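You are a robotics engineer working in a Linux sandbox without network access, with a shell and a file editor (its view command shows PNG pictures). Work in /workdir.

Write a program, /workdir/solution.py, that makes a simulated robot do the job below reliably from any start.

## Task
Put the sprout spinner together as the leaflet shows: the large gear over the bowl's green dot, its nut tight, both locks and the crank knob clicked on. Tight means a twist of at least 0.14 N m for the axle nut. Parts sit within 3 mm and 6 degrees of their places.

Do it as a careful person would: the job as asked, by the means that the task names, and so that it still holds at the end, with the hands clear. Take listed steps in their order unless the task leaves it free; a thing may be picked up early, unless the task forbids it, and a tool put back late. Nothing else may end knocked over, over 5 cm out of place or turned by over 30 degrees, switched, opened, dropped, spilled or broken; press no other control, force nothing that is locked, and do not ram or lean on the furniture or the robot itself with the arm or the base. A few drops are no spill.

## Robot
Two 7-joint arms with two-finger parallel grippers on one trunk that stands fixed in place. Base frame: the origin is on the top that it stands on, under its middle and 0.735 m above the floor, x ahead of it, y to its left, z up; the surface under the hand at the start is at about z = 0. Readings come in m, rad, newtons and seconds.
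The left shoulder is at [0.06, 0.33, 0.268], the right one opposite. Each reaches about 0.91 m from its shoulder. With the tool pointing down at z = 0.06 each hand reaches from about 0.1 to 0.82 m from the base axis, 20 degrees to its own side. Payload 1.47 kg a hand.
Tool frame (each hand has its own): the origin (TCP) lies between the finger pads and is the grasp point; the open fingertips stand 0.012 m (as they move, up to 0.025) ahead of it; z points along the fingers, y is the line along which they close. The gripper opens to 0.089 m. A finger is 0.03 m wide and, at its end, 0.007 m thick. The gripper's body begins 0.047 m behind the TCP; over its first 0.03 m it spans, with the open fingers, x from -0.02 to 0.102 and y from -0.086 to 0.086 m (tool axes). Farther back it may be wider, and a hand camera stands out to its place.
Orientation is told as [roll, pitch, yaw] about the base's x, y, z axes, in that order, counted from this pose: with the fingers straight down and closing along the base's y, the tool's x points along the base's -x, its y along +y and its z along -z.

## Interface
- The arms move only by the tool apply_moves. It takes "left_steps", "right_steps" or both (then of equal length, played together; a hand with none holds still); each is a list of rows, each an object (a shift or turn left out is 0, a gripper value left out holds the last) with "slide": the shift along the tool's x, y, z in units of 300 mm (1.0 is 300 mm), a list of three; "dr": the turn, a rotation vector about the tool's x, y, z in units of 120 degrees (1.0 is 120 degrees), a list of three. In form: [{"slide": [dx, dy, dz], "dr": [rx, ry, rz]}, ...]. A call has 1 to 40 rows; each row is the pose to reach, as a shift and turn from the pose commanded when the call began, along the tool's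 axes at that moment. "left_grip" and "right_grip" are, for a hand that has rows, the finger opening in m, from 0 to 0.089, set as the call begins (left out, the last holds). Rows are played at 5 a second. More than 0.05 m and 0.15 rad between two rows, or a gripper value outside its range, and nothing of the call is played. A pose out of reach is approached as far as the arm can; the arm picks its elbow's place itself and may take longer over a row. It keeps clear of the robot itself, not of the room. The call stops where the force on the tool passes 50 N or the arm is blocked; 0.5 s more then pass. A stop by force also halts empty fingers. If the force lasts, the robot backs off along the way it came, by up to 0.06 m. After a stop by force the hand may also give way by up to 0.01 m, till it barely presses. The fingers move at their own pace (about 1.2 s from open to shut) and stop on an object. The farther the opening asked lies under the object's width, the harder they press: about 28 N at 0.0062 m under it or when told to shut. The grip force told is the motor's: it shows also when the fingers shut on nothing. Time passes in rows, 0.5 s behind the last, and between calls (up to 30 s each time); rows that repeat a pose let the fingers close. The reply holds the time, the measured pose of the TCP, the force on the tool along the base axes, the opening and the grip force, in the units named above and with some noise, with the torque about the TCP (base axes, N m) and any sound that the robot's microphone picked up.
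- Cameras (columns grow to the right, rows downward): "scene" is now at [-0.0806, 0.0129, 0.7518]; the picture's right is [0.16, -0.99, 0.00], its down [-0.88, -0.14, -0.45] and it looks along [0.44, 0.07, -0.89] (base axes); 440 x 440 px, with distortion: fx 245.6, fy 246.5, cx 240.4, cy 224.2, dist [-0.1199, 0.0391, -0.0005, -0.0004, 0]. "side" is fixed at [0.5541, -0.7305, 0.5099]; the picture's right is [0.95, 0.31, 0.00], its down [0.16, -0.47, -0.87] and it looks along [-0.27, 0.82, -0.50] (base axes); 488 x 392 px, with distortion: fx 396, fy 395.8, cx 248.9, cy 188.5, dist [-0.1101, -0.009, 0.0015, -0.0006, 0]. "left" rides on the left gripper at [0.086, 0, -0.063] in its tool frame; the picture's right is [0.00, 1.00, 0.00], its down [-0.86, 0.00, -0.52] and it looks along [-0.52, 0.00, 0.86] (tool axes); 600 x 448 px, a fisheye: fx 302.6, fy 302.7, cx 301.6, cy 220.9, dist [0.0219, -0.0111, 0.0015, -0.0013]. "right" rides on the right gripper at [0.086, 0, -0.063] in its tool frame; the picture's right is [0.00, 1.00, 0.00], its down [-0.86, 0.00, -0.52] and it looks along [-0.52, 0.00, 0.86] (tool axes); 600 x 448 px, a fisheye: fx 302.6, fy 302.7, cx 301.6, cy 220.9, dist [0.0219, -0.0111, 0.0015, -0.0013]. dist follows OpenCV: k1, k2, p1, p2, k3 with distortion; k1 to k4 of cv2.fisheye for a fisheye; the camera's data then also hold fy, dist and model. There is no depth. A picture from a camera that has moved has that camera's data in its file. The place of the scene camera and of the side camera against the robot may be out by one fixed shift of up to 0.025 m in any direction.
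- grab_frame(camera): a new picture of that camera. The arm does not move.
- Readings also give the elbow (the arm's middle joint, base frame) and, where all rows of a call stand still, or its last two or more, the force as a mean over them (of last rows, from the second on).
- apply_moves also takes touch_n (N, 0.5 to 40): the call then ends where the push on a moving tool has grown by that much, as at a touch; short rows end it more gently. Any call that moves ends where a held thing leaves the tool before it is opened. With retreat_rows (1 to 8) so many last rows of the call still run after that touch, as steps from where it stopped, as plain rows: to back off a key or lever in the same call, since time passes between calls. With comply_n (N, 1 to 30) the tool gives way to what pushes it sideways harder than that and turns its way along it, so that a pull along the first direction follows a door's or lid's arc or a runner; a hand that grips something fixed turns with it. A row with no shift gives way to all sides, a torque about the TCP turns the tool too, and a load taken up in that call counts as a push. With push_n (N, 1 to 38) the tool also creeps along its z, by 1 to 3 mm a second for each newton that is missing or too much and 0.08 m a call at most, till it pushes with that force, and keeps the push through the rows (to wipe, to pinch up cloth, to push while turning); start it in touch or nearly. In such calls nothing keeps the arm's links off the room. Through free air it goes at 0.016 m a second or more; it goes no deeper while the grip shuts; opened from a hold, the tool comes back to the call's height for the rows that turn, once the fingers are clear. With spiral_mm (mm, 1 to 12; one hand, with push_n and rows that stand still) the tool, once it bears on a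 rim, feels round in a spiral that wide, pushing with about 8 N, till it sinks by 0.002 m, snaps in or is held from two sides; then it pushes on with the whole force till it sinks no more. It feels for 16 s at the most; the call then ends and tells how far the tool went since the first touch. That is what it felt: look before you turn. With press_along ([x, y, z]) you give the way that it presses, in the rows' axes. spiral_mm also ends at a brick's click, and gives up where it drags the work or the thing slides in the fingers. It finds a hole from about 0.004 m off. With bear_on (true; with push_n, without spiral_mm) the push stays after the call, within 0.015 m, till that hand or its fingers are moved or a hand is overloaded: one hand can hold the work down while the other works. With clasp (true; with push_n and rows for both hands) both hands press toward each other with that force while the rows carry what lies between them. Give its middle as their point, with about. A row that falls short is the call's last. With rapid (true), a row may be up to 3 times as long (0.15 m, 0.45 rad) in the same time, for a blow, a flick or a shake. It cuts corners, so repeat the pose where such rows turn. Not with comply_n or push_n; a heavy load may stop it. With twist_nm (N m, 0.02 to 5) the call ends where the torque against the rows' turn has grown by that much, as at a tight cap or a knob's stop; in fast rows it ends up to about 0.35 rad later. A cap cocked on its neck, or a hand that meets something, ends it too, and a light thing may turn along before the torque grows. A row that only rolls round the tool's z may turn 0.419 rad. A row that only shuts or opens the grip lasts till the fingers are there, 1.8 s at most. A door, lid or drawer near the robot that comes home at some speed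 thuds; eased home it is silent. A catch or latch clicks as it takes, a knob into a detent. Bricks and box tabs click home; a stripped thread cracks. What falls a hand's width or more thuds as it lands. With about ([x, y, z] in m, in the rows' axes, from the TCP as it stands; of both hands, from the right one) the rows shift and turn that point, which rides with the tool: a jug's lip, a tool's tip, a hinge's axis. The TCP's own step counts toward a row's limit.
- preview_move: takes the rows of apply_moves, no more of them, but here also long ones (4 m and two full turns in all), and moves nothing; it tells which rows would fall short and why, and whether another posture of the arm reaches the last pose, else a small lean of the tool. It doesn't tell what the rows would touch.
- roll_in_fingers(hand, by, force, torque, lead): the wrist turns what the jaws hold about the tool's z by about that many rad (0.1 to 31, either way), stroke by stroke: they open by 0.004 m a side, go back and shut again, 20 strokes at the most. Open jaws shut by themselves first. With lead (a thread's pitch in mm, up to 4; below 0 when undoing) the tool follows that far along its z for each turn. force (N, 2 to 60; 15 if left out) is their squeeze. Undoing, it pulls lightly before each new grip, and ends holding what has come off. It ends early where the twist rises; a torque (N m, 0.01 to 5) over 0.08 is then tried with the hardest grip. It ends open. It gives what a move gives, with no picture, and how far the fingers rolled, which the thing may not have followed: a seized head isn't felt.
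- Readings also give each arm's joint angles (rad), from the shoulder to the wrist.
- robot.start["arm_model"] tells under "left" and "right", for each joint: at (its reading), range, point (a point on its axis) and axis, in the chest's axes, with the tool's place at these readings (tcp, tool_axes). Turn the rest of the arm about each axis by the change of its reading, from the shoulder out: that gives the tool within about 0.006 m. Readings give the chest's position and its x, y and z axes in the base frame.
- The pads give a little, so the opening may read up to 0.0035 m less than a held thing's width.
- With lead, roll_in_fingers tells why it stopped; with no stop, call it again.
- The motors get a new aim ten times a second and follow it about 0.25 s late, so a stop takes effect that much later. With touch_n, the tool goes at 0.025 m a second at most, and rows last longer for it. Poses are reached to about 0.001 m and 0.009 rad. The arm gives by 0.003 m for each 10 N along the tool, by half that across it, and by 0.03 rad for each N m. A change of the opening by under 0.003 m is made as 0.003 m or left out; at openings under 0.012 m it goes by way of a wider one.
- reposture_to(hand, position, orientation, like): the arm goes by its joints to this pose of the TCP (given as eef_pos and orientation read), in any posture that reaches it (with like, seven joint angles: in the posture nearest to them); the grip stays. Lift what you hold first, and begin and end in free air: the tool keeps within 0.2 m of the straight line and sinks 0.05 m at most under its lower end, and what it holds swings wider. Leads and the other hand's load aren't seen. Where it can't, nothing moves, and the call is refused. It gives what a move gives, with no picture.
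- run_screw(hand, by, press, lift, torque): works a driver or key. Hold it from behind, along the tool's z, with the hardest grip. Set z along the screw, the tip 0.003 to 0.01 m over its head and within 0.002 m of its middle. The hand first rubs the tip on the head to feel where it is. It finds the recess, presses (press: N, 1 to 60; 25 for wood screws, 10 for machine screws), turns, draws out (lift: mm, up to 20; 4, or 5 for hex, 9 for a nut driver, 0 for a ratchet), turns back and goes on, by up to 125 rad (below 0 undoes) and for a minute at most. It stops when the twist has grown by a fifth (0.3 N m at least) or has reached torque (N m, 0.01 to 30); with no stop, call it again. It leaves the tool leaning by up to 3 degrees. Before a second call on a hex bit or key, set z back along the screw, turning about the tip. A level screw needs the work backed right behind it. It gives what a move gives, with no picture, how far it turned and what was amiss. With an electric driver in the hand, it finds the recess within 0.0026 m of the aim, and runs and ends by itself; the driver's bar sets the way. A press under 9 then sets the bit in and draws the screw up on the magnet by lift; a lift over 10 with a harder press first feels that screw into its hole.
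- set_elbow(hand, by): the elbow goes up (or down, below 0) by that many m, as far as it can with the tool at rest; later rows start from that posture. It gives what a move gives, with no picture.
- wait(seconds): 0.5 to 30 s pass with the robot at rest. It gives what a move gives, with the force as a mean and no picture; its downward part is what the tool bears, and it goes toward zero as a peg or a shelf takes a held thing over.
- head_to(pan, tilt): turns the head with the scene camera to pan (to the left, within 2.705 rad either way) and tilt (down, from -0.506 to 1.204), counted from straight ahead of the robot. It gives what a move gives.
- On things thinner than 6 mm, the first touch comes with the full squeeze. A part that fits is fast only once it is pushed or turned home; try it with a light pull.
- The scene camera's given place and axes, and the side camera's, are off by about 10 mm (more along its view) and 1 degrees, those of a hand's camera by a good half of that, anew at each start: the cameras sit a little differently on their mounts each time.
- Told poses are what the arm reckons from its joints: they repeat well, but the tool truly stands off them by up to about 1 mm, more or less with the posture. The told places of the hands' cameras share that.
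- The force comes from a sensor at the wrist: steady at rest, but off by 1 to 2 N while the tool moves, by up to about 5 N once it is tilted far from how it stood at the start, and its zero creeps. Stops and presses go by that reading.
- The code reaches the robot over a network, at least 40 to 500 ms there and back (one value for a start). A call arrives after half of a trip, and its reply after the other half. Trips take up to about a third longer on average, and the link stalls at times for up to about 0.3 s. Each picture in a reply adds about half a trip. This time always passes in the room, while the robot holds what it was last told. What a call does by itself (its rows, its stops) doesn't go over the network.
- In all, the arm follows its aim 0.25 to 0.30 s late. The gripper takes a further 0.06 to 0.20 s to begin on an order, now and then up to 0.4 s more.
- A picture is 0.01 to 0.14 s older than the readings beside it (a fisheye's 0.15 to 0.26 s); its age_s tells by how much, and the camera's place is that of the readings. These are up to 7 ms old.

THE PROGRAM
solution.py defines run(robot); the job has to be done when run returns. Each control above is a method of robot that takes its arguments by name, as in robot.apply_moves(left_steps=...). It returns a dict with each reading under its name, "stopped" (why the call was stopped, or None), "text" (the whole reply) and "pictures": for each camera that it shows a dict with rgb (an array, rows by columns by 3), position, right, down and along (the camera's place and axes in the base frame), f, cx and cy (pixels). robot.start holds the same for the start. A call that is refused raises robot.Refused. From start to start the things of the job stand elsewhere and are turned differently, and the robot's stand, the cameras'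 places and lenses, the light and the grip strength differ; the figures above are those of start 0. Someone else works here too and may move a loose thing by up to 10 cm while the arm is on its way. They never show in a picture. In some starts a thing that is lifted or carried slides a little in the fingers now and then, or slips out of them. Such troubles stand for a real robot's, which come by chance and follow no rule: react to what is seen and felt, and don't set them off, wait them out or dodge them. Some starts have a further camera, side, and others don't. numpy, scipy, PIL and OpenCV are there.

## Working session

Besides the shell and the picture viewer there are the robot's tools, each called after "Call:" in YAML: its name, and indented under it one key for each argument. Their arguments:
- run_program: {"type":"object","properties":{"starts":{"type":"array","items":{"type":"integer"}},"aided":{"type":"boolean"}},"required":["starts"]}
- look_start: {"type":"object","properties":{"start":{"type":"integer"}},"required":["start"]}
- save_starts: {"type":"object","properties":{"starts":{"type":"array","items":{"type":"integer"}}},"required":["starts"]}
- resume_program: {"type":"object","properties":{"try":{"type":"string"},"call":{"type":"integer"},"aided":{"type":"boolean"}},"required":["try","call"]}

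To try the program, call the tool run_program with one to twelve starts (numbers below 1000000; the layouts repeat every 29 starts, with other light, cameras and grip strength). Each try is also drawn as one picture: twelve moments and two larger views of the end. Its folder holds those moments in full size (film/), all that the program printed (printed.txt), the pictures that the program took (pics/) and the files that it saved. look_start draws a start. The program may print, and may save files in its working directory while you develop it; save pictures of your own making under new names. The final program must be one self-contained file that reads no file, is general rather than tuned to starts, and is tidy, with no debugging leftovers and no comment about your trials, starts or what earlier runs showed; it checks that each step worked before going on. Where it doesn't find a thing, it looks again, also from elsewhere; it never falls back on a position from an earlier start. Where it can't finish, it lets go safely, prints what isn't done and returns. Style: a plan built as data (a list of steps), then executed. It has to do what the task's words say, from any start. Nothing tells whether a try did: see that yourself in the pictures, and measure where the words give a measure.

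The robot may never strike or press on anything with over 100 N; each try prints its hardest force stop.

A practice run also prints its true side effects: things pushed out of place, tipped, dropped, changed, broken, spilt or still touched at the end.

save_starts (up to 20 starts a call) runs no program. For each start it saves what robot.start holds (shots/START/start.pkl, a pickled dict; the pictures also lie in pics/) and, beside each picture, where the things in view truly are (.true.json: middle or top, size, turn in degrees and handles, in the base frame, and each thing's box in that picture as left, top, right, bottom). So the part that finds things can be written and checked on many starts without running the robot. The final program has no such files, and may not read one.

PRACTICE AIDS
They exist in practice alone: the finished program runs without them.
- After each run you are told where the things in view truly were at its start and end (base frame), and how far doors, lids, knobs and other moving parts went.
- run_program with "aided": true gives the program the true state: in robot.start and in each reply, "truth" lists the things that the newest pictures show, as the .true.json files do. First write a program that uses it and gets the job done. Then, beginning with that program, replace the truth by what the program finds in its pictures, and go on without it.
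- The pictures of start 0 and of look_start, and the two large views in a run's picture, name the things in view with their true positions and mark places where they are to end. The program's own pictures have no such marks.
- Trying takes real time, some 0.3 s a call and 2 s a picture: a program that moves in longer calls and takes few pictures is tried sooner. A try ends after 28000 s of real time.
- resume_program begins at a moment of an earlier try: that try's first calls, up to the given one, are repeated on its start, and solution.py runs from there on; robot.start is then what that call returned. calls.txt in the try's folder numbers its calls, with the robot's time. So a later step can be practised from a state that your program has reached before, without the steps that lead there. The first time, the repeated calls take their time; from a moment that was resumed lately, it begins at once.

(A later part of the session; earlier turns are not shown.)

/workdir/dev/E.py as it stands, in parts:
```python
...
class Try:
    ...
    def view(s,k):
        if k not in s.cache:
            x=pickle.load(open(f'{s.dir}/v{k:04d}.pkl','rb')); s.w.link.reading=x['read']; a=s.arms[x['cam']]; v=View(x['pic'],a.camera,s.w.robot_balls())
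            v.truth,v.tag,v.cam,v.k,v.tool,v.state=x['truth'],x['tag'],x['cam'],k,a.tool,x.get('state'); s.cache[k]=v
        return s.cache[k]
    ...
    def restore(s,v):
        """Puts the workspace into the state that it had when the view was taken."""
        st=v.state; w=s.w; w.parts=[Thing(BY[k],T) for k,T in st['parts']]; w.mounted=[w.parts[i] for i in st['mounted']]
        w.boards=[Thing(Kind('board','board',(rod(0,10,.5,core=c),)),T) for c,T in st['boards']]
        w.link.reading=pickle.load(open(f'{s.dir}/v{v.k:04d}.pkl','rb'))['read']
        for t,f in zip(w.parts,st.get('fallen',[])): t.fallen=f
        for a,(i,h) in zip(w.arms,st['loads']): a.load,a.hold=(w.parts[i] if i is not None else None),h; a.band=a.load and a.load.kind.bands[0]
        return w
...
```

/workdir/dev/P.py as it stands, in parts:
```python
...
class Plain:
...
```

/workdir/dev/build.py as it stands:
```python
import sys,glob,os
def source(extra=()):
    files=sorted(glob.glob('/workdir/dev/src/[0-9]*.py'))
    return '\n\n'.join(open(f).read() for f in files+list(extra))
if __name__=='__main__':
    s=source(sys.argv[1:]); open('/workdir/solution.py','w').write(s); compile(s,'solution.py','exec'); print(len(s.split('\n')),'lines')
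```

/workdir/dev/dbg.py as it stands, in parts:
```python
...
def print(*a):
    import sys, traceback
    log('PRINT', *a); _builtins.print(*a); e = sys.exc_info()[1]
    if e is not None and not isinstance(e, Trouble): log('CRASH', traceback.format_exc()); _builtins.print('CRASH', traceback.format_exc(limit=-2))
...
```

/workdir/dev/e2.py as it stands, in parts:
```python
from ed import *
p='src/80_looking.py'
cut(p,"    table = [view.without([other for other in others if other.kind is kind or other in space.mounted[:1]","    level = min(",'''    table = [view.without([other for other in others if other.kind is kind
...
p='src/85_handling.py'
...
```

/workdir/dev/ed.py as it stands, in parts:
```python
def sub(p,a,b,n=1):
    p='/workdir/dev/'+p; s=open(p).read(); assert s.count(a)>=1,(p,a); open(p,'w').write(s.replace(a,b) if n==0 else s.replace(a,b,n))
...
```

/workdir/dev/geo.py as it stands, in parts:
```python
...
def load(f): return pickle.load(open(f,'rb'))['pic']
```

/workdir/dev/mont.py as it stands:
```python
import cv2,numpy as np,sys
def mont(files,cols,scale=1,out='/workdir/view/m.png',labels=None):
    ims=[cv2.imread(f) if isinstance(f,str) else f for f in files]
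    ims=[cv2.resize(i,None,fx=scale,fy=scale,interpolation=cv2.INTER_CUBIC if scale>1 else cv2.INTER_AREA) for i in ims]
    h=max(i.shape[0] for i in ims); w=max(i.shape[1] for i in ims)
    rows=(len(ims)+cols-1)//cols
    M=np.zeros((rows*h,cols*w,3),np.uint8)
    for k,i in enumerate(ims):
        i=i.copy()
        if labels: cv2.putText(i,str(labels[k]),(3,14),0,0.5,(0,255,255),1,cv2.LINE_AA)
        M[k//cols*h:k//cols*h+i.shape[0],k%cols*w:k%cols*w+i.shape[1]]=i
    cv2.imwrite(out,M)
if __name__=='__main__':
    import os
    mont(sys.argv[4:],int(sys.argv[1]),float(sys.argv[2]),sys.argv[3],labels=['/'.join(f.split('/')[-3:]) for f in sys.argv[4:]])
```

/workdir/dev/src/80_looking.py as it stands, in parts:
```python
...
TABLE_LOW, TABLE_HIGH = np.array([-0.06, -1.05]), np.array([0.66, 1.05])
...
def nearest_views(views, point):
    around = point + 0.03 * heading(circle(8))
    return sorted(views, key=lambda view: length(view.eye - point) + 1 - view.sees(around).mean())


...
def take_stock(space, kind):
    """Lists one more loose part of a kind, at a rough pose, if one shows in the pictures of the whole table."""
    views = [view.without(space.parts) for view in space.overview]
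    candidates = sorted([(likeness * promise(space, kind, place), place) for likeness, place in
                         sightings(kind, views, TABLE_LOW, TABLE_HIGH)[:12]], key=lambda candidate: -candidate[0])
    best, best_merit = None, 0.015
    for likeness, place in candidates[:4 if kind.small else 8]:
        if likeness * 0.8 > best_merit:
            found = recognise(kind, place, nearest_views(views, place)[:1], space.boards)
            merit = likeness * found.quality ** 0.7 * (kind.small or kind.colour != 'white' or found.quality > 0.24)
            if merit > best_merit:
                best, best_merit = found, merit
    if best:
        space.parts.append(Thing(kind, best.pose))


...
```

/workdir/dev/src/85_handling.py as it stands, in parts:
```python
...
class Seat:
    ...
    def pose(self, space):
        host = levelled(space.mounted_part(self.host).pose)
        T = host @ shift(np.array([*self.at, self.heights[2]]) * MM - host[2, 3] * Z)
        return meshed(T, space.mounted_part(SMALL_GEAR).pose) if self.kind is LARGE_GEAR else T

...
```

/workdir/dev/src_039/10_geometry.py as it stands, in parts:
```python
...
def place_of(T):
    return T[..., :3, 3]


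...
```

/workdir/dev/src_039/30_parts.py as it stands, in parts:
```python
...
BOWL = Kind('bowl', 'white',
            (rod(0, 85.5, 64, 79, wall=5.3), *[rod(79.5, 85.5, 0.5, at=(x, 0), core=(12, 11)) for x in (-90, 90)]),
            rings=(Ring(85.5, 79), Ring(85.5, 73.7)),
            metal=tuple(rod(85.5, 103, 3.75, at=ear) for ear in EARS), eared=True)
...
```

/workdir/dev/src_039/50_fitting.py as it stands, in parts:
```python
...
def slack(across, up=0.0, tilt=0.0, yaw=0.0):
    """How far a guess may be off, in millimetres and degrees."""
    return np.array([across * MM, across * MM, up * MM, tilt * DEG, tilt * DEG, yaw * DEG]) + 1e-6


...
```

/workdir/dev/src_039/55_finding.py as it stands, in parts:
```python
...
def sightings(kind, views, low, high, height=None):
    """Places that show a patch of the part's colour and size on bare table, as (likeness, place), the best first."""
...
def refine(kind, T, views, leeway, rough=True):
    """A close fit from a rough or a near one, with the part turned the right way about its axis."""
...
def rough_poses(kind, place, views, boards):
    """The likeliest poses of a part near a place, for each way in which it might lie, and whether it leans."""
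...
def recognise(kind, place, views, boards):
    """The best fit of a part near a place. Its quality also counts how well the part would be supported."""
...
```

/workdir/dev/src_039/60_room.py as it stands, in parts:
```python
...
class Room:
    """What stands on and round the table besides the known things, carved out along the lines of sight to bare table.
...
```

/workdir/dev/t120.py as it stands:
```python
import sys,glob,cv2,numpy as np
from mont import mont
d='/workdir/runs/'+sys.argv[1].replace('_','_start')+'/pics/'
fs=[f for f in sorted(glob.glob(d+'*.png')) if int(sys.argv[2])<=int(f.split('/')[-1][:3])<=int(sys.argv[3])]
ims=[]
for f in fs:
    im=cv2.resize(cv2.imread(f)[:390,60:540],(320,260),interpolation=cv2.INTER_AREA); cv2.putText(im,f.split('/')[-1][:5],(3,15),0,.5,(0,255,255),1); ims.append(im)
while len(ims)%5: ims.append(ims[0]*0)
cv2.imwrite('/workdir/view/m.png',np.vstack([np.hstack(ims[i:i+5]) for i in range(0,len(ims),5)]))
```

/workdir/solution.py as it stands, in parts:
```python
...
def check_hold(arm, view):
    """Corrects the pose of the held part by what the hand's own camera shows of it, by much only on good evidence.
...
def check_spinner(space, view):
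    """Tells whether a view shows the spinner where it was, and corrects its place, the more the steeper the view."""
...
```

View /workdir/view/m.png

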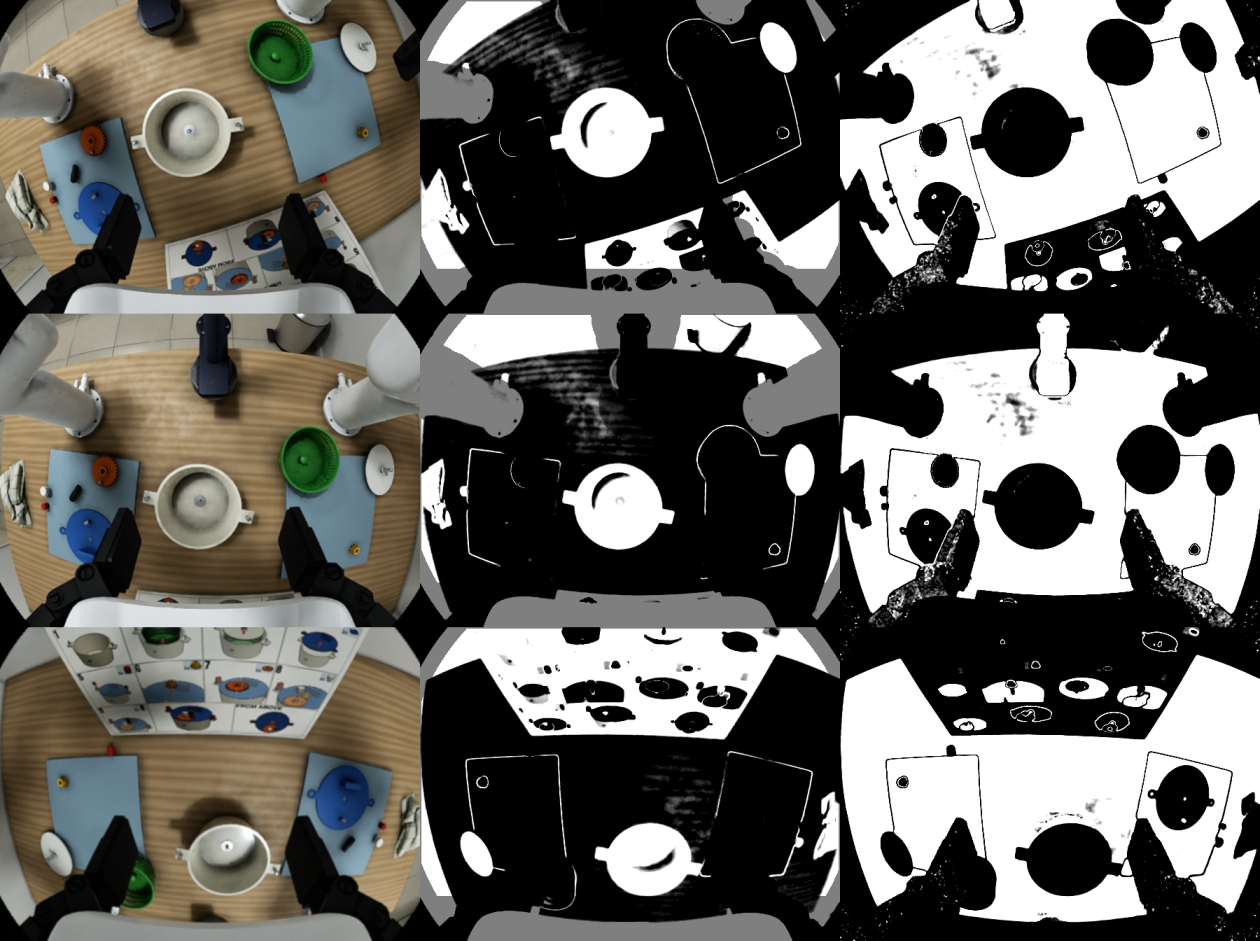

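```bash
cd /workdir/dev; cat > t175.py <<'E'
from P import *
import sys,re
B={198:(.272,-.03),199:(.316,.29),200:(.29,.107),201:(.341,-.083),202:(.311,.091),203:(.293,.073),204:(.292,-.126),205:(.312,.093),206:(.348,-.209),207:(.294,-.213)}
for d in sorted(glob.glob('/workdir/runs/03[049]_*')):
    nm=d.split('/')[-1].replace('start','')
    try: p=Plain(nm)
    except Exception as e: print(nm,e); continue
    vs=p.survey; o=[]
    for l,pl in sightings(BOWL,vs,TABLE_LOW,TABLE_HIGH)[:5]:
        v=nearest_views(vs,pl)[:1]; g=next(rough_poses(BOWL,pl,v,[]))[0]
        a=refine(BOWL,g,v,slack(3,0,0,10)); b=refine(BOWL,g,v,slack(3,6,0,10)); o.append((round(float(b.quality),2),round(float(a.quality),2),round(b.pose[2,3]*1000)))
    print(nm,sorted(o)[::-1][:3])
E
python t175.py
```

```text
030_140 [(0.72, 0.35, -9), (0.16, 0.17, 11), (0.14, 0.14, -1)]
030_141 [(0.6, 0.3, 12), (0.17, 0.16, -6), (0.14, 0.14, -1)]
030_142 [(0.68, 0.66, 2), (0.14, 0.13, -1), (0.1, 0.1, -6)]
030_143 [(0.75, 0.57, 5), (0.18, 0.18, -2), (0.18, 0.15, -13)]
030_144 [(0.64, 0.26, 16), (0.17, 0.16, 1), (0.12, 0.1, -9)]
030_145 [(0.65, 0.53, -4), (0.15, 0.14, 0), (0.13, 0.11, 6)]
030_146 [(0.78, 0.36, 10), (0.19, 0.2, -6), (0.15, 0.14, 6)]
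030_147 [(0.72, 0.7, 1), (0.15, 0.16, -1), (0.13, 0.13, 0)]
030_148 [(0.69, 0.26, -7), (0.18, 0.19, -2), (0.12, 0.11, -11)]
030_149 [(0.64, 0.57, 3), (0.12, 0.12, -15), (0.11, 0.11, 17)]
030_150 [(0.75, 0.74, 0), (0.17, 0.19, -5), (0.15, 0.14, 3)]
030_151 [(0.76, 0.71, -3), (0.18, 0.17, 2), (0.14, 0.12, -15)]
034_162 [(0.75, 0.74, 1), (0.17, 0.17, -1), (0.14, 0.13, 3)]
034_163 [(0.74, 0.58, 5), (0.18, 0.18, -3), (0.13, 0.13, -9)]
034_164 [(0.66, 0.44, 5), (0.17, 0.17, -1), (0.14, 0.14, 1)]
034_165 [(0.74, 0.72, 2), (0.21, 0.21, -3), (0.15, 0.13, 5)]
034_166 [(0.71, 0.29, 15), (0.14, 0.12, -7), (0.12, 0.12, 13)]
034_167 [(0.71, 0.64, 3), (0.16, 0.16, -1), (0.15, 0.13, -14)]
034_168 [(0.75, 0.33, 15), (0.17, 0.18, 5), (0.15, 0.12, -14)]
034_169 [(0.67, 0.3, 9), (0.17, 0.14, -16), (0.14, 0.14, 5)]
034_170 [(0.63, 0.62, -1), (0.15, 0.15, 1), (0.12, 0.11, 1)]
034_171 [(0.7, 0.67, 2), (0.21, 0.22, 0), (0.15, 0.14, -1)]
034_172 [(0.69, 0.68, 1), (0.2, 0.2, -2), (0.16, 0.15, -14)]
034_173 [(0.7, 0.08, 8), (0.14, 0.13, -15), (0.13, 0.12, -9)]
039_198 [(0.7, 0.2, -19), (0.13, 0.13, 7), (0.07, 0.05, 19)]
039_199 [(0.65, 0.64, 1), (0.19, 0.19, 0), (0.12, 0.1, -19)]
039_200 [(0.69, 0.63, -3), (0.19, 0.18, 6), (0.13, 0.15, -3)]
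039_201 [(0.74, 0.68, 3), (0.18, 0.2, -4), (0.15, 0.14, -17)]
039_202 [(0.64, 0.63, 1), (0.13, 0.12, 10), (0.12, 0.1, -9)]
039_203 [(0.66, 0.6, -3), (0.13, 0.13, 6), (0.12, 0.12, -10)]
039_204 [(0.71, 0.7, 1), (0.15, 0.13, -12), (0.13, 0.12, -4)]
039_205 [(0.6, 0.45, 5), (0.19, 0.23, -8), (0.18, 0.18, -4)]
039_206 [(0.67, 0.44, 5), (0.14, 0.13, -19), (0.1, 0.1, -4)]
039_207 [(0.69, 0.67, 2), (0.15, 0.15, 0), (0.15, 0.15, 0)]
```

```bash
cd /workdir/dev; cat > e1.py <<'E'
from ed import *
sub('src/80_looking.py','''            found = recognise(kind, place, nearest_views(views, place)[:1], space.boards)
''','''            nearest = nearest_views(views, place)[:1]
            found = recognise(kind, place, nearest, space.boards)
            if kind is BOWL:  # It is sought before the cameras are calibrated, when it may seem too high or too low.
                found = refine(kind, found.pose, nearest, slack(3, 6, 0, 10))
                found.pose[2, 3] = 0
''')
E
python e1.py; cat > t175.py <<'E'
from P import *
import sys,re,types
B={198:(.272,-.03),199:(.316,.29),200:(.29,.107),201:(.341,-.083),202:(.311,.091),203:(.293,.073),204:(.292,-.126),205:(.312,.093),206:(.348,-.209),207:(.294,-.213)}
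B={k%29:v for k,v in B.items()}
for d in sorted(glob.glob('/workdir/runs/03[049]_*')):
    nm=d.split('/')[-1].replace('start',''); p=Plain(nm)
    w=types.SimpleNamespace(overview=p.survey,parts=[],boards=[],empty_places=[],room=Room(p.survey,[]))
    F=[]; G=take_stock.__globals__; r0=G['refine']; G['refine']=lambda *a,**k:(F.append(r0(*a,**k)),F[-1])[1]
    take_stock(w,BOWL); G['refine']=r0
    n=int(nm.split('_')[1])%29
    print(nm,[(place_of(t.pose)*1000).round(0) for t in w.parts],B.get(n,''),[round(float(f.quality),2) for f in F])
E
python t175.py; sed -n 1,400p ../runs/039_start201/calls.txt | tail -90 | tr '\n' ';' | cut -c1-2600; ls ../runs/039_start201/pics | grep png | tail -32 | tr '\n' ' '
```

```text
030_140 [array([275., -34.,   0.])] (0.272, -0.03) [0.35, 0.72]
030_141 [array([318., 287.,   0.])] (0.316, 0.29) [0.11, 0.14, 0.3, 0.6, 0.14, 0.14]
030_142 [array([285., 110.,   0.])] (0.29, 0.107) [0.1, 0.11, 0.66, 0.68]
030_143 [array([340., -85.,   0.])] (0.341, -0.083) [0.15, 0.15, 0.57, 0.75]
030_144 [array([307.,  90.,   0.])] (0.311, 0.091) [0.1, 0.12, 0.12, 0.12, 0.26, 0.64]
030_145 [array([292.,  71.,   0.])] (0.293, 0.073) [0.14, 0.14, 0.53, 0.65]
030_146 [array([ 290., -129.,    0.])] (0.292, -0.126) [0.13, 0.12, 0.36, 0.78]
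030_147 [array([313.,  94.,   0.])] (0.312, 0.093) [0.12, 0.13, 0.7, 0.72]
030_148 [array([ 350., -206.,    0.])] (0.348, -0.209) [0.26, 0.69]
030_149 [array([ 295., -206.,    0.])] (0.294, -0.213) [0.12, 0.12, 0.57, 0.64]
030_150 [array([ 339., -172.,    0.])]  [0.13, 0.12, 0.74, 0.74]
030_151 [array([344., -22.,   0.])]  [0.12, 0.14, 0.71, 0.76]
034_162 [array([ 323., -203.,    0.])]  [0.1, 0.12, 0.74, 0.75]
034_163 [array([314., -92.,   0.])]  [0.13, 0.13, 0.58, 0.74]
034_164 [array([340., 296.,   0.])]  [0.11, 0.13, 0.44, 0.66]
034_165 [array([ 324., -155.,    0.])]  [0.1, 0.12, 0.72, 0.74]
034_166 [array([ 336., -117.,    0.])]  [0.12, 0.13, 0.29, 0.71]
034_167 [array([ 315., -207.,    0.])]  [0.13, 0.13, 0.64, 0.71]
034_168 [array([ 314., -192.,    0.])]  [0.12, 0.16, 0.33, 0.75]
034_169 [array([271., -27.,   0.])] (0.272, -0.03) [0.14, 0.15, 0.3, 0.67]
034_170 [array([313., 294.,   0.])] (0.316, 0.29) [0.11, 0.11, 0.62, 0.63]
034_171 [array([280., 104.,   0.])] (0.29, 0.107) [0.12, 0.12, 0.67, 0.7]
034_172 [array([333., -78.,   0.])] (0.341, -0.083) [0.15, 0.15, 0.68, 0.69]
034_173 [array([306.,  85.,   0.])] (0.311, 0.091) [0.12, 0.12, 0.08, 0.7]
039_198 [array([271., -33.,   0.])] (0.272, -0.03) [0.2, 0.7]
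039_199 [array([308., 293.,   0.])] (0.316, 0.29) [0.1, 0.11, 0.64, 0.65]
039_200 [array([295.,  99.,   0.])] (0.29, 0.107) [0.1, 0.1, 0.63, 0.69]
039_201 [array([337., -87.,   0.])] (0.341, -0.083) [0.14, 0.14, 0.68, 0.74]
039_202 [array([311.,  91.,   0.])] (0.311, 0.091) [0.1, 0.11, 0.63, 0.64]
039_203 [array([291.,  70.,   0.])] (0.293, 0.073) [0.12, 0.12, 0.6, 0.66]
039_204 [array([ 299., -123.,    0.])] (0.292, -0.126) [0.13, 0.14, 0.02, 0.03, 0.7, 0.71]
039_205 [array([320.,  90.,   0.])] (0.312, 0.093) [0.11, 0.14, 0.45, 0.6]
039_206 [array([ 344., -207.,    0.])] (0.348, -0.209) [0.1, 0.11, 0.44, 0.67]
039_207 [array([ 296., -217.,    0.])] (0.294, -0.213) [0.13, 0.15, 0.67, 0.69]
311 623.7 s grab_frame;312 628.7 s reposture_to;313 629.0 s grab_frame;314 634.4 s reposture_to;315 634.7 s grab_frame;316 643.4 s apply_moves;317 644.6 s reposture_to;318 644.9 s grab_frame;319 648.3 s apply_moves;320 650.7 s apply_moves;321 651.9 s apply_moves;322 653.5 s apply_moves;323 654.8 s apply_moves;324 657.6 s apply_moves;325 660.1 s reposture_to;326 660.5 s grab_frame;327 664.4 s apply_moves;328 666.8 s apply_moves;329 668.2 s apply_moves;330 672.1 s apply_moves;331 673.9 s apply_moves;332 676.2 s reposture_to;333 676.4 s grab_frame;334 679.1 s reposture_to;335 679.4 s grab_frame;336 682.8 s apply_moves;337 684.3 s reposture_to;338 684.6 s grab_frame;339 688.0 s apply_moves;340 690.1 s apply_moves;341 691.4 s apply_moves;342 692.6 s apply_moves;343 694.2 s apply_moves;344 695.6 s apply_moves;345 698.4 s apply_moves;346 701.6 s reposture_to;347 702.9 s reposture_to;348 705.4 s reposture_to;349 705.7 s grab_frame;350 707.1 s apply_moves;351 708.9 s apply_moves;352 711.9 s apply_moves;353 713.8 s apply_moves;354 778.5 s roll_in_fingers;355 840.2 s roll_in_fingers;356 863.5 s roll_in_fingers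;357 864.9 s apply_moves;358 868.5 s apply_moves;359 870.4 s apply_moves;360 872.4 s reposture_to;361 874.5 s reposture_to;362 876.3 s apply_moves;363 876.6 s grab_frame;364 878.1 s reposture_to;365 880.1 s reposture_to;366 881.3 s reposture_to;367 882.4 s apply_moves;368 882.6 s grab_frame;369 886.7 s reposture_to;370 888.1 s reposture_to;371 891.0 s reposture_to;372 891.2 s grab_frame;373 903.4 s apply_moves;374 907.5 s reposture_to;375 907.8 s grab_frame;376 911.2 s apply_moves;377 913.6 s apply_moves;378 915.0 s apply_moves;379 918.6 s apply_moves;380 920.5 s apply_moves;381 922.4 s reposture_to;382 923.9 s reposture_to;383 924.9 s apply_moves;384 925.2 s grab_frame;385 927.6 s reposture_to;386 929.4 s reposture_to;387 930.8 s reposture_to;388 931.8 s apply_moves;389 932.1 s grab_frame;390 934.4 s reposture_to;391 936.6 s reposture_to;392 940.7 s reposture_to;393 941.0 s grab_frame;394 947.4 s apply_moves;395 948.9 s reposture_to;396 949.2 s grab_frame;397 952.6 s apply_moves;398 954.8 s apply_moves;399 956.0 s apply_moves;400 957.2 s apply_moves;
238_right.png 241_right.png 251_right.png 268_right.png 274_left.png 278_left.png 291_left.png 313_right.png 318_left.png 322_left.png 325_right.png 330_left.png 340_left.png 354_left.png 357_left.png 359_right.png 361_right.png 365_right.png 373_right.png 380_right.png 383_right.png 386_right.png 397_right.png 413_left.png 418_left.png 423_right.png 426_right.png 435_left.png 440_left.png 445_right.png 448_right.png 459_right.png 
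```

```bash
cd /workdir/dev; python t120.py 039_201 413 459
```

```text
(no output)
```

View /workdir/view/m.png

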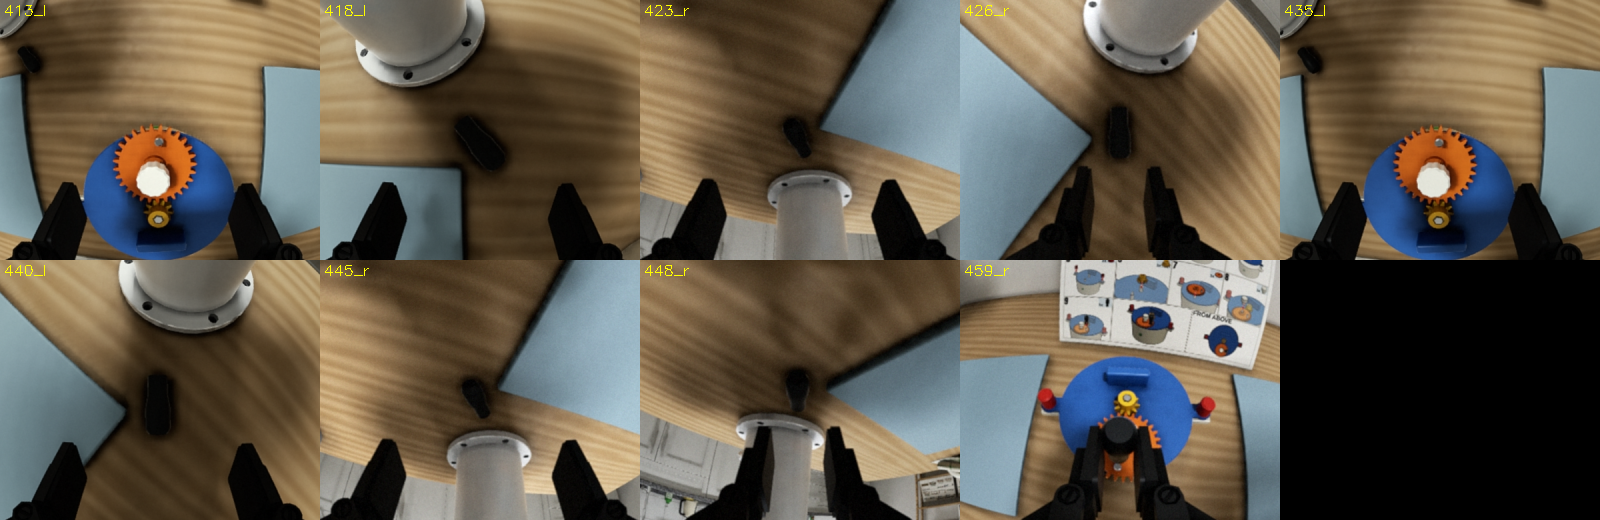

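```bash
cd /workdir; python dev/build.py; awk 'length>120' solution.py | wc -l; cp solution.py dev/solution_040.py; cp -r dev/src dev/src_040; cd dev; cat > t176.py <<'E'
from E import *
t=Try('038_191'); n=0
for k,c,tag in t.calls:
    if tag in ('mount','put_down'):
        v=t.view(k); w=t.restore(v); a=t.arms[c]
        if a.load:
            T=a.load.pose.copy(); t0=time.time(); check_hold(a,v); r=check_spinner(w,v); print(k,a.load.kind.name,place_of(a.load.pose-T)*1000,r,'%.1f'%(time.time()-t0))
E
python t176.py
```

```text
2559 lines
0
67 basket [ 0.364 -0.387 -0.816] True 0.1
107 drive disc [ 0.732 -0.439  0.668] True 0.1
144 lid [-0.012 -2.058  1.436] True 0.1
192 lock [-0.151 -0.053 -0.059] True 0.1
232 lock [ 0.079  0.016 -0.134] True 0.1
272 small gear [ 0.102 -0.032  0.272] True 0.1
307 large gear [ 0.59  -1.345 -0.034] True 0.5
343 nut [ 0.006 -0.027  0.418] True 0.1
369 nut [-0.295 -0.156  0.389] True 0.1
405 knob [0. 0. 0.] False 0.1
431 knob [ 0.012 -0.021  0.102] False 0.1
441 knob [-0.007 -0.054 -0.016] True 0.1
```

Call:
run_program:
  starts: [208,209,210,211,212,213,214,215,216,231]
  aided: false

```text
start 208: the program ran to its end; ended at 876 s after 396 calls; force stops 0; side effects: none; picture: runs/040_start208/film.png
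truly, at the start (base frame, m): spinner bowl middle [0.341, -0.171, 0.052], turned -86.0 degrees; spinner basket middle [0.451, 0.204, 0.04], turned -58.0 degrees; drive disc middle [0.201, 0.233, 0.033], turned -108.0 degrees; spinner lid middle [0.4, -0.5, 0.024], turned -90.0 degrees; small gear middle [0.441, 0.022, 0.02], turned -107.0 degrees; large gear middle [0.162, -0.433, 0.016], turned 152.0 degrees; lid lock middle [0.156, -0.006, 0.01], turned 154.0 degrees; lid lock middle [0.249, -0.699, 0.01], turned -16.0 degrees; axle nut middle [0.442, -0.321, 0.013], turned 69.0 degrees; black crank knob middle [0.318, -0.35, 0.01], turned 167.0 degrees; sprout spinner leaflet middle [0.617, -0.186, 0.133], turned -91.0 degrees; spinner parts board middle [0.338, 0.116, 0.005], turned -92.0 degrees; spinner parts board middle [0.34, -0.52, 0.005], turned -90.0 degrees
truly, at the end (base frame, m): spinner bowl middle [0.339, -0.172, 0.052], turned -88.0 degrees; spinner basket middle [0.339, -0.172, 0.04], turned -69.0 degrees; drive disc middle [0.339, -0.172, 0.087], turned -73.0 degrees; spinner lid middle [0.339, -0.171, 0.1], turned -88.0 degrees; small gear middle [0.339, -0.172, 0.1], turned 45.0 degrees; large gear middle [0.291, -0.173, 0.101], turned -46.0 degrees; lid lock middle [0.343, -0.264, 0.101], turned 135.0 degrees; lid lock middle [0.335, -0.08, 0.101], turned 99.0 degrees; axle nut middle [0.291, -0.173, 0.118], turned 134.0 degrees; black crank knob middle [0.309, -0.192, 0.12], turned -73.0 degrees; spinner parts board middle [0.338, 0.116, 0.005], turned -92.0 degrees
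The spinner is put together.

start 209: the program ran to its end; ended at 1115 s after 460 calls; force stops 0; side effects: none; picture: runs/040_start209/film.png
truly, at the start (base frame, m): spinner bowl middle [0.34, -0.023, 0.052], turned -123.0 degrees; spinner basket middle [0.188, 0.22, 0.04], turned 176.0 degrees; drive disc middle [0.453, 0.335, 0.033], turned 92.0 degrees; spinner lid middle [0.438, -0.354, 0.024], turned 168.0 degrees; small gear middle [0.225, 0.458, 0.01], turned 98.0 degrees; large gear middle [0.24, -0.23, 0.021], turned -93.0 degrees; lid lock middle [0.179, 0.122, 0.01], turned -176.0 degrees; lid lock middle [0.155, -0.21, 0.009], turned -93.0 degrees; axle nut middle [0.321, -0.508, 0.013], turned 27.0 degrees; black crank knob middle [0.151, -0.388, 0.013], turned 136.0 degrees; spinner parts board middle [0.33, 0.294, 0.005], turned -89.0 degrees; sprout spinner leaflet middle [0.624, -0.007, 0.133], turned -91.0 degrees; spinner parts board middle [0.32, -0.32, 0.005], turned -93.0 degrees
truly, at the end (base frame, m): spinner bowl middle [0.342, -0.035, 0.052], turned -131.0 degrees; spinner basket middle [0.342, -0.035, 0.04], turned 158.0 degrees; drive disc middle [0.343, -0.035, 0.087], turned 6.0 degrees; spinner lid middle [0.343, -0.035, 0.1], turned -131.0 degrees; small gear middle [0.343, -0.035, 0.1], turned -114.0 degrees; large gear middle [0.306, -0.004, 0.101], turned -97.0 degrees; lid lock middle [0.402, 0.035, 0.101], turned -168.0 degrees; lid lock middle [0.282, -0.105, 0.101], turned -77.0 degrees; axle nut middle [0.306, -0.003, 0.118], turned -11.0 degrees; black crank knob middle [0.303, -0.03, 0.12], turned -61.0 degrees; sprout spinner leaflet middle [0.624, -0.007, 0.133], turned -91.0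 degrees; spinner parts board middle [0.32, -0.32, 0.005], turned -93.0 degrees; spinner parts board middle [0.33, 0.294, 0.005], turned -89.0 degrees
The spinner is put together.

start 210: the program ran to its end; ended at 996 s after 411 calls; force stops 0; side effects: none; picture: runs/040_start210/film.png
truly, at the start (base frame, m): spinner bowl middle [0.346, -0.099, 0.052], turned -75.0 degrees; spinner basket middle [0.164, 0.156, 0.037], turned 6.0 degrees; drive disc middle [0.451, 0.232, 0.033], turned -12.0 degrees; spinner lid middle [0.45, -0.43, 0.024], turned 8.0 degrees; small gear middle [0.373, 0.055, 0.015], turned 56.0 degrees; large gear middle [0.154, -0.562, 0.018], turned 31.0 degrees; lid lock middle [0.222, 0.257, 0.02], turned 178.0 degrees; lid lock middle [0.224, -0.41, 0.02], turned 174.0 degrees; axle nut middle [0.415, -0.261, 0.013], turned 135.0 degrees; black crank knob middle [0.157, -0.241, 0.01], turned -85.0 degrees; sprout spinner leaflet middle [0.622, -0.082, 0.133], turned -93.0 degrees; spinner parts board middle [0.34, 0.2, 0.005], turned -90.0 degrees
truly, at the end (base frame, m): spinner bowl middle [0.347, -0.099, 0.052], turned -76.0 degrees; spinner basket middle [0.346, -0.099, 0.04], turned -7.0 degrees; drive disc middle [0.347, -0.099, 0.087], turned -76.0 degrees; spinner lid middle [0.347, -0.099, 0.1], turned -76.0 degrees; small gear middle [0.347, -0.099, 0.1], turned -135.0 degrees; large gear middle [0.3, -0.111, 0.101], turned -108.0 degrees; lid lock middle [0.324, -0.01, 0.101], turned 174.0 degrees; lid lock middle [0.369, -0.188, 0.101], turned -105.0 degrees; axle nut middle [0.3, -0.111, 0.118], turned 86.0 degrees; black crank knob middle [0.292, -0.136, 0.12], turned -50.0 degrees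; spinner parts board middle [0.34, 0.2, 0.005], turned -90.0 degrees; sprout spinner leaflet middle [0.622, -0.082, 0.133], turned -93.0 degrees
The spinner is put together.

start 211: the program ran to its end; ended at 876 s after 351 calls; force stops 0; side effects: none; picture: runs/040_start211/film.png
truly, at the start (base frame, m): spinner bowl middle [0.323, -0.214, 0.052], turned -74.0 degrees; spinner basket middle [0.264, 0.006, 0.04], turned 165.0 degrees; drive disc middle [0.387, 0.193, 0.033], turned -166.0 degrees; spinner lid middle [0.438, -0.591, 0.024], turned -35.0 degrees; small gear middle [0.271, 0.185, 0.02], turned 125.0 degrees; large gear middle [0.112, -0.468, 0.016], turned -78.0 degrees; lid lock middle [0.238, 0.264, 0.01], turned 135.0 degrees; lid lock middle [0.337, -0.43, 0.02], turned 89.0 degrees; axle nut middle [0.169, -0.534, 0.023], turned 155.0 degrees; black crank knob middle [0.286, -0.455, 0.019], turned -96.0 degrees; sprout spinner leaflet middle [0.614, -0.22, 0.133], turned -91.0 degrees; spinner parts board middle [0.323, 0.081, 0.005], turned -90.0 degrees; spinner parts board middle [0.311, -0.559, 0.005], turned -82.0 degrees
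truly, at the end (base frame, m): spinner bowl middle [0.323, -0.214, 0.052], turned -74.0 degrees; spinner basket middle [0.323, -0.214, 0.04], turned 27.0 degrees; drive disc middle [0.323, -0.214, 0.087], turned 168.0 degrees; spinner lid middle [0.323, -0.214, 0.1], turned -74.0 degrees; small gear middle [0.323, -0.214, 0.1], turned 54.0 degrees; large gear middle [0.276, -0.227, 0.101], turned 59.0 degrees; lid lock middle [0.298, -0.125, 0.101], turned 175.0 degrees; lid lock middle [0.348, -0.303, 0.101], turned 106.0 degrees; axle nut middle [0.276, -0.227, 0.118], turned -63.0 degrees; black crank knob middle [0.29, -0.205, 0.12], turned 114.0 degrees; spinner parts board middle [0.323, 0.081, 0.005], turned -90.0 degrees
truly, parts that move: pizza box right lid wing turns from 90 (shut) to 0 (open) degrees: 0 at the start, 0 to 0 on the way, 0 at the end; pizza box right back ear turns from 90 (shut) to 0 (open) degrees: 0 at the start, 0 to 0 on the way, 0 at the end; pizza box lid turns from 90 (shut) to 0 (open) degrees: 0 at the start, 0 to 0 on the way, 0 at the end; pizza box back wall turns from 90 (shut) to 0 (open) degrees: -0 at the start, -0 to -0 on the way, -0 at the end; pizza box lid flap turns from 90 (shut) to 0 (open) degrees: 0 at the start, 0 to 0 on the way, 0 at the end; pizza box front wall turns from 90 (shut) to 0 (open) degrees: -0 at the start, -0 to -0 on the way, -0 at the end; pizza box left side turns from 90 (shut) to 0 (open) degrees: 0 at the start, 0 to 0 on the way, 0 at the end; pizza box right side turns from 90 (shut) to 0 (open) degrees: 0 at the start, 0 to 0 on the way, 0 at the end
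The spinner is put together.

start 212: the program ran to its end; ended at 1021 s after 416 calls; force stops 0; side effects: none; picture: runs/040_start212/film.png
truly, at the start (base frame, m): spinner bowl middle [0.293, -0.228, 0.052], turned -94.0 degrees; spinner basket middle [0.297, 0.004, 0.04], turned -55.0 degrees; drive disc middle [0.457, 0.2, 0.033], turned -167.0 degrees; spinner lid middle [0.4, -0.5, 0.024], turned -90.0 degrees; small gear middle [0.157, 0.028, 0.01], turned -23.0 degrees; large gear middle [0.177, -0.398, 0.018], turned -162.0 degrees; lid lock middle [0.222, 0.252, 0.01], turned -117.0 degrees; lid lock middle [0.32, -0.644, 0.02], turned -70.0 degrees; axle nut middle [0.162, -0.496, 0.013], turned -17.0 degrees; black crank knob middle [0.227, -0.632, 0.019], turned 109.0 degrees; spinner parts board middle [0.34, 0.1, 0.005], turned -90.0 degrees; sprout spinner leaflet middle [0.623, -0.218, 0.133], turned -90.0 degrees; spinner parts board middle [0.34, -0.52, 0.005], turned -90.0 degrees
truly, at the end (base frame, m): spinner bowl middle [0.294, -0.227, 0.052], turned -95.0 degrees; spinner basket middle [0.293, -0.227, 0.04], turned -99.0 degrees; drive disc middle [0.294, -0.227, 0.087], turned 114.0 degrees; spinner lid middle [0.294, -0.227, 0.1], turned -94.0 degrees; small gear middle [0.294, -0.227, 0.1], turned -66.0 degrees; large gear middle [0.246, -0.224, 0.101], turned -104.0 degrees; lid lock middle [0.301, -0.136, 0.101], turned -101.0 degrees; lid lock middle [0.286, -0.319, 0.101], turned -72.0 degrees; axle nut middle [0.246, -0.224, 0.118], turned 141.0 degrees; black crank knob middle [0.239, -0.25, 0.12], turned -79.0 degrees; sprout spinner leaflet middle [0.623, -0.218, 0.133], turned -90.0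 degrees; spinner parts board middle [0.34, 0.1, 0.005], turned -90.0 degrees
large gear onto the axle: the large gear is no longer where it was
The spinner is put together.

start 213: the program ran to its end; ended at 1021 s after 522 calls; force stops 0; side effects: none; picture: runs/040_start213/film.png
truly, at the start (base frame, m): spinner bowl middle [0.293, -0.086, 0.052], turned -81.0 degrees; spinner basket middle [0.231, 0.174, 0.04], turned 10.0 degrees; drive disc middle [0.494, 0.206, 0.031], turned 22.0 degrees; spinner lid middle [0.403, -0.391, 0.024], turned -85.0 degrees; small gear middle [0.185, 0.346, 0.01], turned -20.0 degrees; large gear middle [0.158, -0.481, 0.017], turned 104.0 degrees; lid lock middle [0.277, 0.374, 0.01], turned 73.0 degrees; lid lock middle [0.222, -0.248, 0.01], turned -44.0 degrees; axle nut middle [0.158, -0.264, 0.013], turned -38.0 degrees; black crank knob middle [0.424, -0.188, 0.01], turned -134.0 degrees; spinner parts board middle [0.329, 0.2, 0.005], turned -88.0 degrees; sprout spinner leaflet middle [0.633, -0.145, 0.133], turned -90.0 degrees
truly, at the end (base frame, m): spinner bowl middle [0.341, -0.122, 0.052], turned -82.0 degrees; spinner basket middle [0.341, -0.122, 0.04], turned 1.0 degrees; drive disc middle [0.341, -0.122, 0.087], turned -40.0 degrees; spinner lid middle [0.341, -0.121, 0.1], turned -82.0 degrees; small gear middle [0.341, -0.122, 0.1], turned 140.0 degrees; large gear middle [0.293, -0.129, 0.101], turned 84.0 degrees; lid lock middle [0.328, -0.031, 0.101], turned 28.0 degrees; lid lock middle [0.354, -0.213, 0.101], turned -9.0 degrees; axle nut middle [0.293, -0.128, 0.118], turned -110.0 degrees; black crank knob middle [0.424, -0.188, 0.01], turned -134.0 degrees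; sprout spinner leaflet middle [0.633, -0.145, 0.133], turned -90.0 degrees; spinner parts board middle [0.33, -0.44, 0.005], turned -91.0 degrees; spinner parts board middle [0.329, 0.2, 0.005], turned -88.0 degrees
calibrate the hand cameras: the bowl is lost: the left camera does not show it where it was
click the knob onto the crank pin: no grip on the knob leads to its seat
click the knob onto the crank pin: no grip on the knob leads to its seat
click the knob onto the crank pin: no grip on the knob leads to its seat
click the knob onto the crank pin: no grip on the knob leads to its seat
click the knob onto the crank pin: no grip on the knob leads to its seat
click the knob onto the crank pin: no grip on the knob leads to its seat
click the knob onto the crank pin: no grip on the knob leads to its seat
click the knob onto the crank pin: no grip on the knob leads to its seat
click the knob onto the crank pin: no grip on the knob leads to its seat
click the knob onto the crank pin: no grip on the knob leads to its seat
Not done: click the knob onto the crank pin; take the hands clear

start 214: the program ran to its end; ended at 1118 s after 445 calls; force stops 0; side effects: none; picture: runs/040_start214/film.png
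truly, at the start (base frame, m): spinner bowl middle [0.348, 0.083, 0.052], turned -98.0 degrees; spinner basket middle [0.206, 0.47, 0.04], turned 61.0 degrees; drive disc middle [0.499, 0.496, 0.032], turned -100.0 degrees; spinner lid middle [0.381, -0.166, 0.024], turned -90.0 degrees; small gear middle [0.468, 0.264, 0.015], turned 148.0 degrees; large gear middle [0.139, -0.109, 0.016], turned -88.0 degrees; lid lock middle [0.198, 0.234, 0.01], turned 105.0 degrees; lid lock middle [0.203, -0.27, 0.02], turned 111.0 degrees; axle nut middle [0.38, -0.377, 0.013], turned 84.0 degrees; black crank knob middle [0.123, -0.169, 0.01], turned 122.0 degrees; sprout spinner leaflet middle [0.628, 0.066, 0.133], turned -90.0 degrees; spinner parts board middle [0.32, -0.186, 0.005], turned -90.0 degrees; spinner parts board middle [0.344, 0.408, 0.005], turned -88.0 degrees
truly, at the end (base frame, m): spinner bowl middle [0.347, 0.083, 0.052], turned -98.0 degrees; spinner basket middle [0.348, 0.083, 0.04], turned -17.0 degrees; drive disc middle [0.347, 0.083, 0.087], turned -145.0 degrees; spinner lid middle [0.348, 0.084, 0.1], turned -98.0 degrees; small gear middle [0.347, 0.083, 0.1], turned -143.0 degrees; large gear middle [0.3, 0.09, 0.101], turned -81.0 degrees; lid lock middle [0.334, -0.008, 0.101], turned 132.0 degrees; lid lock middle [0.361, 0.174, 0.101], turned 36.0 degrees; axle nut middle [0.3, 0.09, 0.118], turned 135.0 degrees; black crank knob middle [0.304, 0.065, 0.12], turned -141.0 degrees
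large gear onto the axle: the fingers did not shut on the large gear as they should
large gear onto the axle: the fingers did not shut on the large gear as they should
The spinner is put together.

start 215: the program ran to its end; ended at 1603 s after 732 calls; force stops 0; side effects: sp knob on the floor; picture: runs/040_start215/film.png
truly, at the start (base frame, m): spinner bowl middle [0.291, 0.311, 0.052], turned -90.0 degrees; spinner basket middle [0.186, 0.525, 0.04], turned -147.0 degrees; drive disc middle [0.438, 0.724, 0.033], turned 1.0 degrees; spinner lid middle [0.4, 0.0, 0.024], turned -90.0 degrees; small gear middle [0.182, 0.665, 0.02], turned 135.0 degrees; large gear middle [0.448, 0.154, 0.011], turned 4.0 degrees; lid lock middle [0.321, 0.552, 0.02], turned -31.0 degrees; lid lock middle [0.227, -0.165, 0.009], turned -179.0 degrees; axle nut middle [0.159, 0.09, 0.013], turned 7.0 degrees; black crank knob middle [0.355, -0.138, 0.019], turned 96.0 degrees; spinner parts board middle [0.34, -0.02, 0.005], turned -90.0 degrees; spinner parts board middle [0.31, 0.597, 0.005], turned -81.0 degrees; sprout spinner leaflet middle [0.618, 0.314, 0.133], turned -91.0 degrees
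truly, at the end (base frame, m): spinner bowl middle [0.29, 0.311, 0.052], turned -88.0 degrees; spinner basket middle [0.29, 0.311, 0.04], turned 160.0 degrees; drive disc middle [0.29, 0.311, 0.087], turned -35.0 degrees; spinner lid middle [0.29, 0.312, 0.1], turned -88.0 degrees; small gear middle [0.29, 0.311, 0.1], turned -155.0 degrees; large gear middle [0.241, 0.31, 0.101], turned 167.0 degrees; lid lock middle [0.292, 0.219, 0.101], turned -58.0 degrees; lid lock middle [0.287, 0.403, 0.101], turned 163.0 degrees; axle nut middle [0.242, 0.31, 0.118], turned 17.0 degrees; black crank knob middle [0.416, -0.538, -0.725], turned -150.0 degrees; spinner parts board middle [0.34, -0.02, 0.005], turned -90.0 degrees; sprout spinner leaflet middle [0.618, 0.314, 0.133], turned -91.0 degrees; napkin middle [0.281, -0.294, 0.022], its own corners [[0.389, -0.296, 0.006], [0.291, -0.258, 0.001], [0.171, -0.268, 0.001], [0.26, -0.352, 0.001]], 16% lying open
large gear onto the axle: the robot finds no way for the right arm
click the knob onto the crank pin: no grip on the knob leads to its seat
click the knob onto the crank pin: the knob slipped out of the fingers
click the knob onto the crank pin: the knob is lost: it is not where it was seen
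click the knob onto the crank pin: the knob is lost: it is not where it was seen
click the knob onto the crank pin: the knob is lost: it is not where it was seen
click the knob onto the crank pin: the knob is lost: it is not where it was seen
click the knob onto the crank pin: the knob is lost: it is not where it was seen
click the knob onto the crank pin: the knob is lost: it is not where it was seen
click the knob onto the crank pin: the knob is lost: it is not where it was seen
click the knob onto the crank pin: the knob is lost: it is not where it was seen
Not done: click the knob onto the crank pin; take the hands clear

start 216: the program ran to its end; ended at 935 s after 410 calls; force stops 0; side effects: none; picture: runs/040_start216/film.png
truly, at the start (base frame, m): spinner bowl middle [0.328, -0.111, 0.052], turned -91.0 degrees; spinner basket middle [0.147, 0.143, 0.036], turned -63.0 degrees; drive disc middle [0.477, 0.218, 0.033], turned 53.0 degrees; spinner lid middle [0.369, -0.34, 0.024], turned 175.0 degrees; small gear middle [0.31, 0.033, 0.01], turned -17.0 degrees; large gear middle [0.326, -0.581, 0.016], turned 166.0 degrees; lid lock middle [0.216, 0.316, 0.02], turned 45.0 degrees; lid lock middle [0.17, -0.238, 0.01], turned 83.0 degrees; axle nut middle [0.221, -0.278, 0.023], turned 126.0 degrees; black crank knob middle [0.44, -0.46, 0.019], turned 61.0 degrees; sprout spinner leaflet middle [0.62, -0.125, 0.133], turned -87.0 degrees; spinner parts board middle [0.335, 0.183, 0.005], turned -93.0 degrees; spinner parts board middle [0.313, -0.413, 0.005], turned -96.0 degrees
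truly, at the end (base frame, m): spinner bowl middle [0.328, -0.111, 0.052], turned -91.0 degrees; spinner basket middle [0.328, -0.11, 0.04], turned 1.0 degrees; drive disc middle [0.328, -0.111, 0.087], turned 3.0 degrees; spinner lid middle [0.328, -0.11, 0.1], turned -91.0 degrees; small gear middle [0.328, -0.11, 0.1], turned -57.0 degrees; large gear middle [0.281, -0.109, 0.101], turned -105.0 degrees; lid lock middle [0.33, -0.019, 0.101], turned -3.0 degrees; lid lock middle [0.326, -0.203, 0.101], turned 26.0 degrees; axle nut middle [0.28, -0.109, 0.118], turned -130.0 degrees; black crank knob middle [0.274, -0.134, 0.12], turned -82.0 degrees; spinner parts board middle [0.335, 0.183, 0.005], turned -93.0 degrees; sprout spinner leaflet middle [0.62, -0.125, 0.133], turned -87.0 degrees
screw the nut tight: the fingers did not shut on the nut as they should
The spinner is put together.

start 231: the program ran to its end; ended at 930 s after 418 calls; force stops 0; side effects: none; picture: runs/040_start231/film.png
truly, at the start (base frame, m): spinner bowl middle [0.311, 0.091, 0.052], turned -90.0 degrees; spinner basket middle [0.166, 0.47, 0.037], turned -4.0 degrees; drive disc middle [0.395, 0.526, 0.032], turned 31.0 degrees; spinner lid middle [0.392, -0.208, 0.024], turned -88.0 degrees; small gear middle [0.277, 0.232, 0.015], turned 117.0 degrees; large gear middle [0.217, -0.135, 0.021], turned 49.0 degrees; lid lock middle [0.504, 0.41, 0.01], turned 163.0 degrees; lid lock middle [0.22, -0.287, 0.02], turned 56.0 degrees; axle nut middle [0.205, -0.327, 0.023], turned -168.0 degrees; black crank knob middle [0.377, -0.051, 0.01], turned 32.0 degrees; sprout spinner leaflet middle [0.621, 0.084, 0.133], turned -92.0 degrees;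 spinner parts board middle [0.342, 0.382, 0.005], turned -88.0 degrees; spinner parts board middle [0.333, -0.23, 0.005], turned -88.0 degrees
truly, at the end (base frame, m): spinner bowl middle [0.311, 0.091, 0.052], turned -91.0 degrees; spinner basket middle [0.311, 0.091, 0.04], turned -99.0 degrees; drive disc middle [0.312, 0.091, 0.087], turned -119.0 degrees; spinner lid middle [0.311, 0.091, 0.1], turned -90.0 degrees; small gear middle [0.311, 0.091, 0.1], turned 62.0 degrees; large gear middle [0.263, 0.092, 0.101], turned 100.0 degrees; lid lock middle [0.312, 0.183, 0.101], turned 61.0 degrees; lid lock middle [0.31, -0.001, 0.101], turned 98.0 degrees; axle nut middle [0.263, 0.092, 0.118], turned -138.0 degrees; black crank knob middle [0.258, 0.117, 0.12], turned 56.0 degrees; napkin middle [0.281, -0.494, 0.022], its own corners [[0.389, -0.496, 0.006], [0.291, -0.458, 0.001], [0.171, -0.468, 0.001], [0.26, -0.552, 0.001]], 16% lying open; spinner parts board middle [0.333, -0.23, 0.005], turned -88.0 degrees
The spinner is put together.
```

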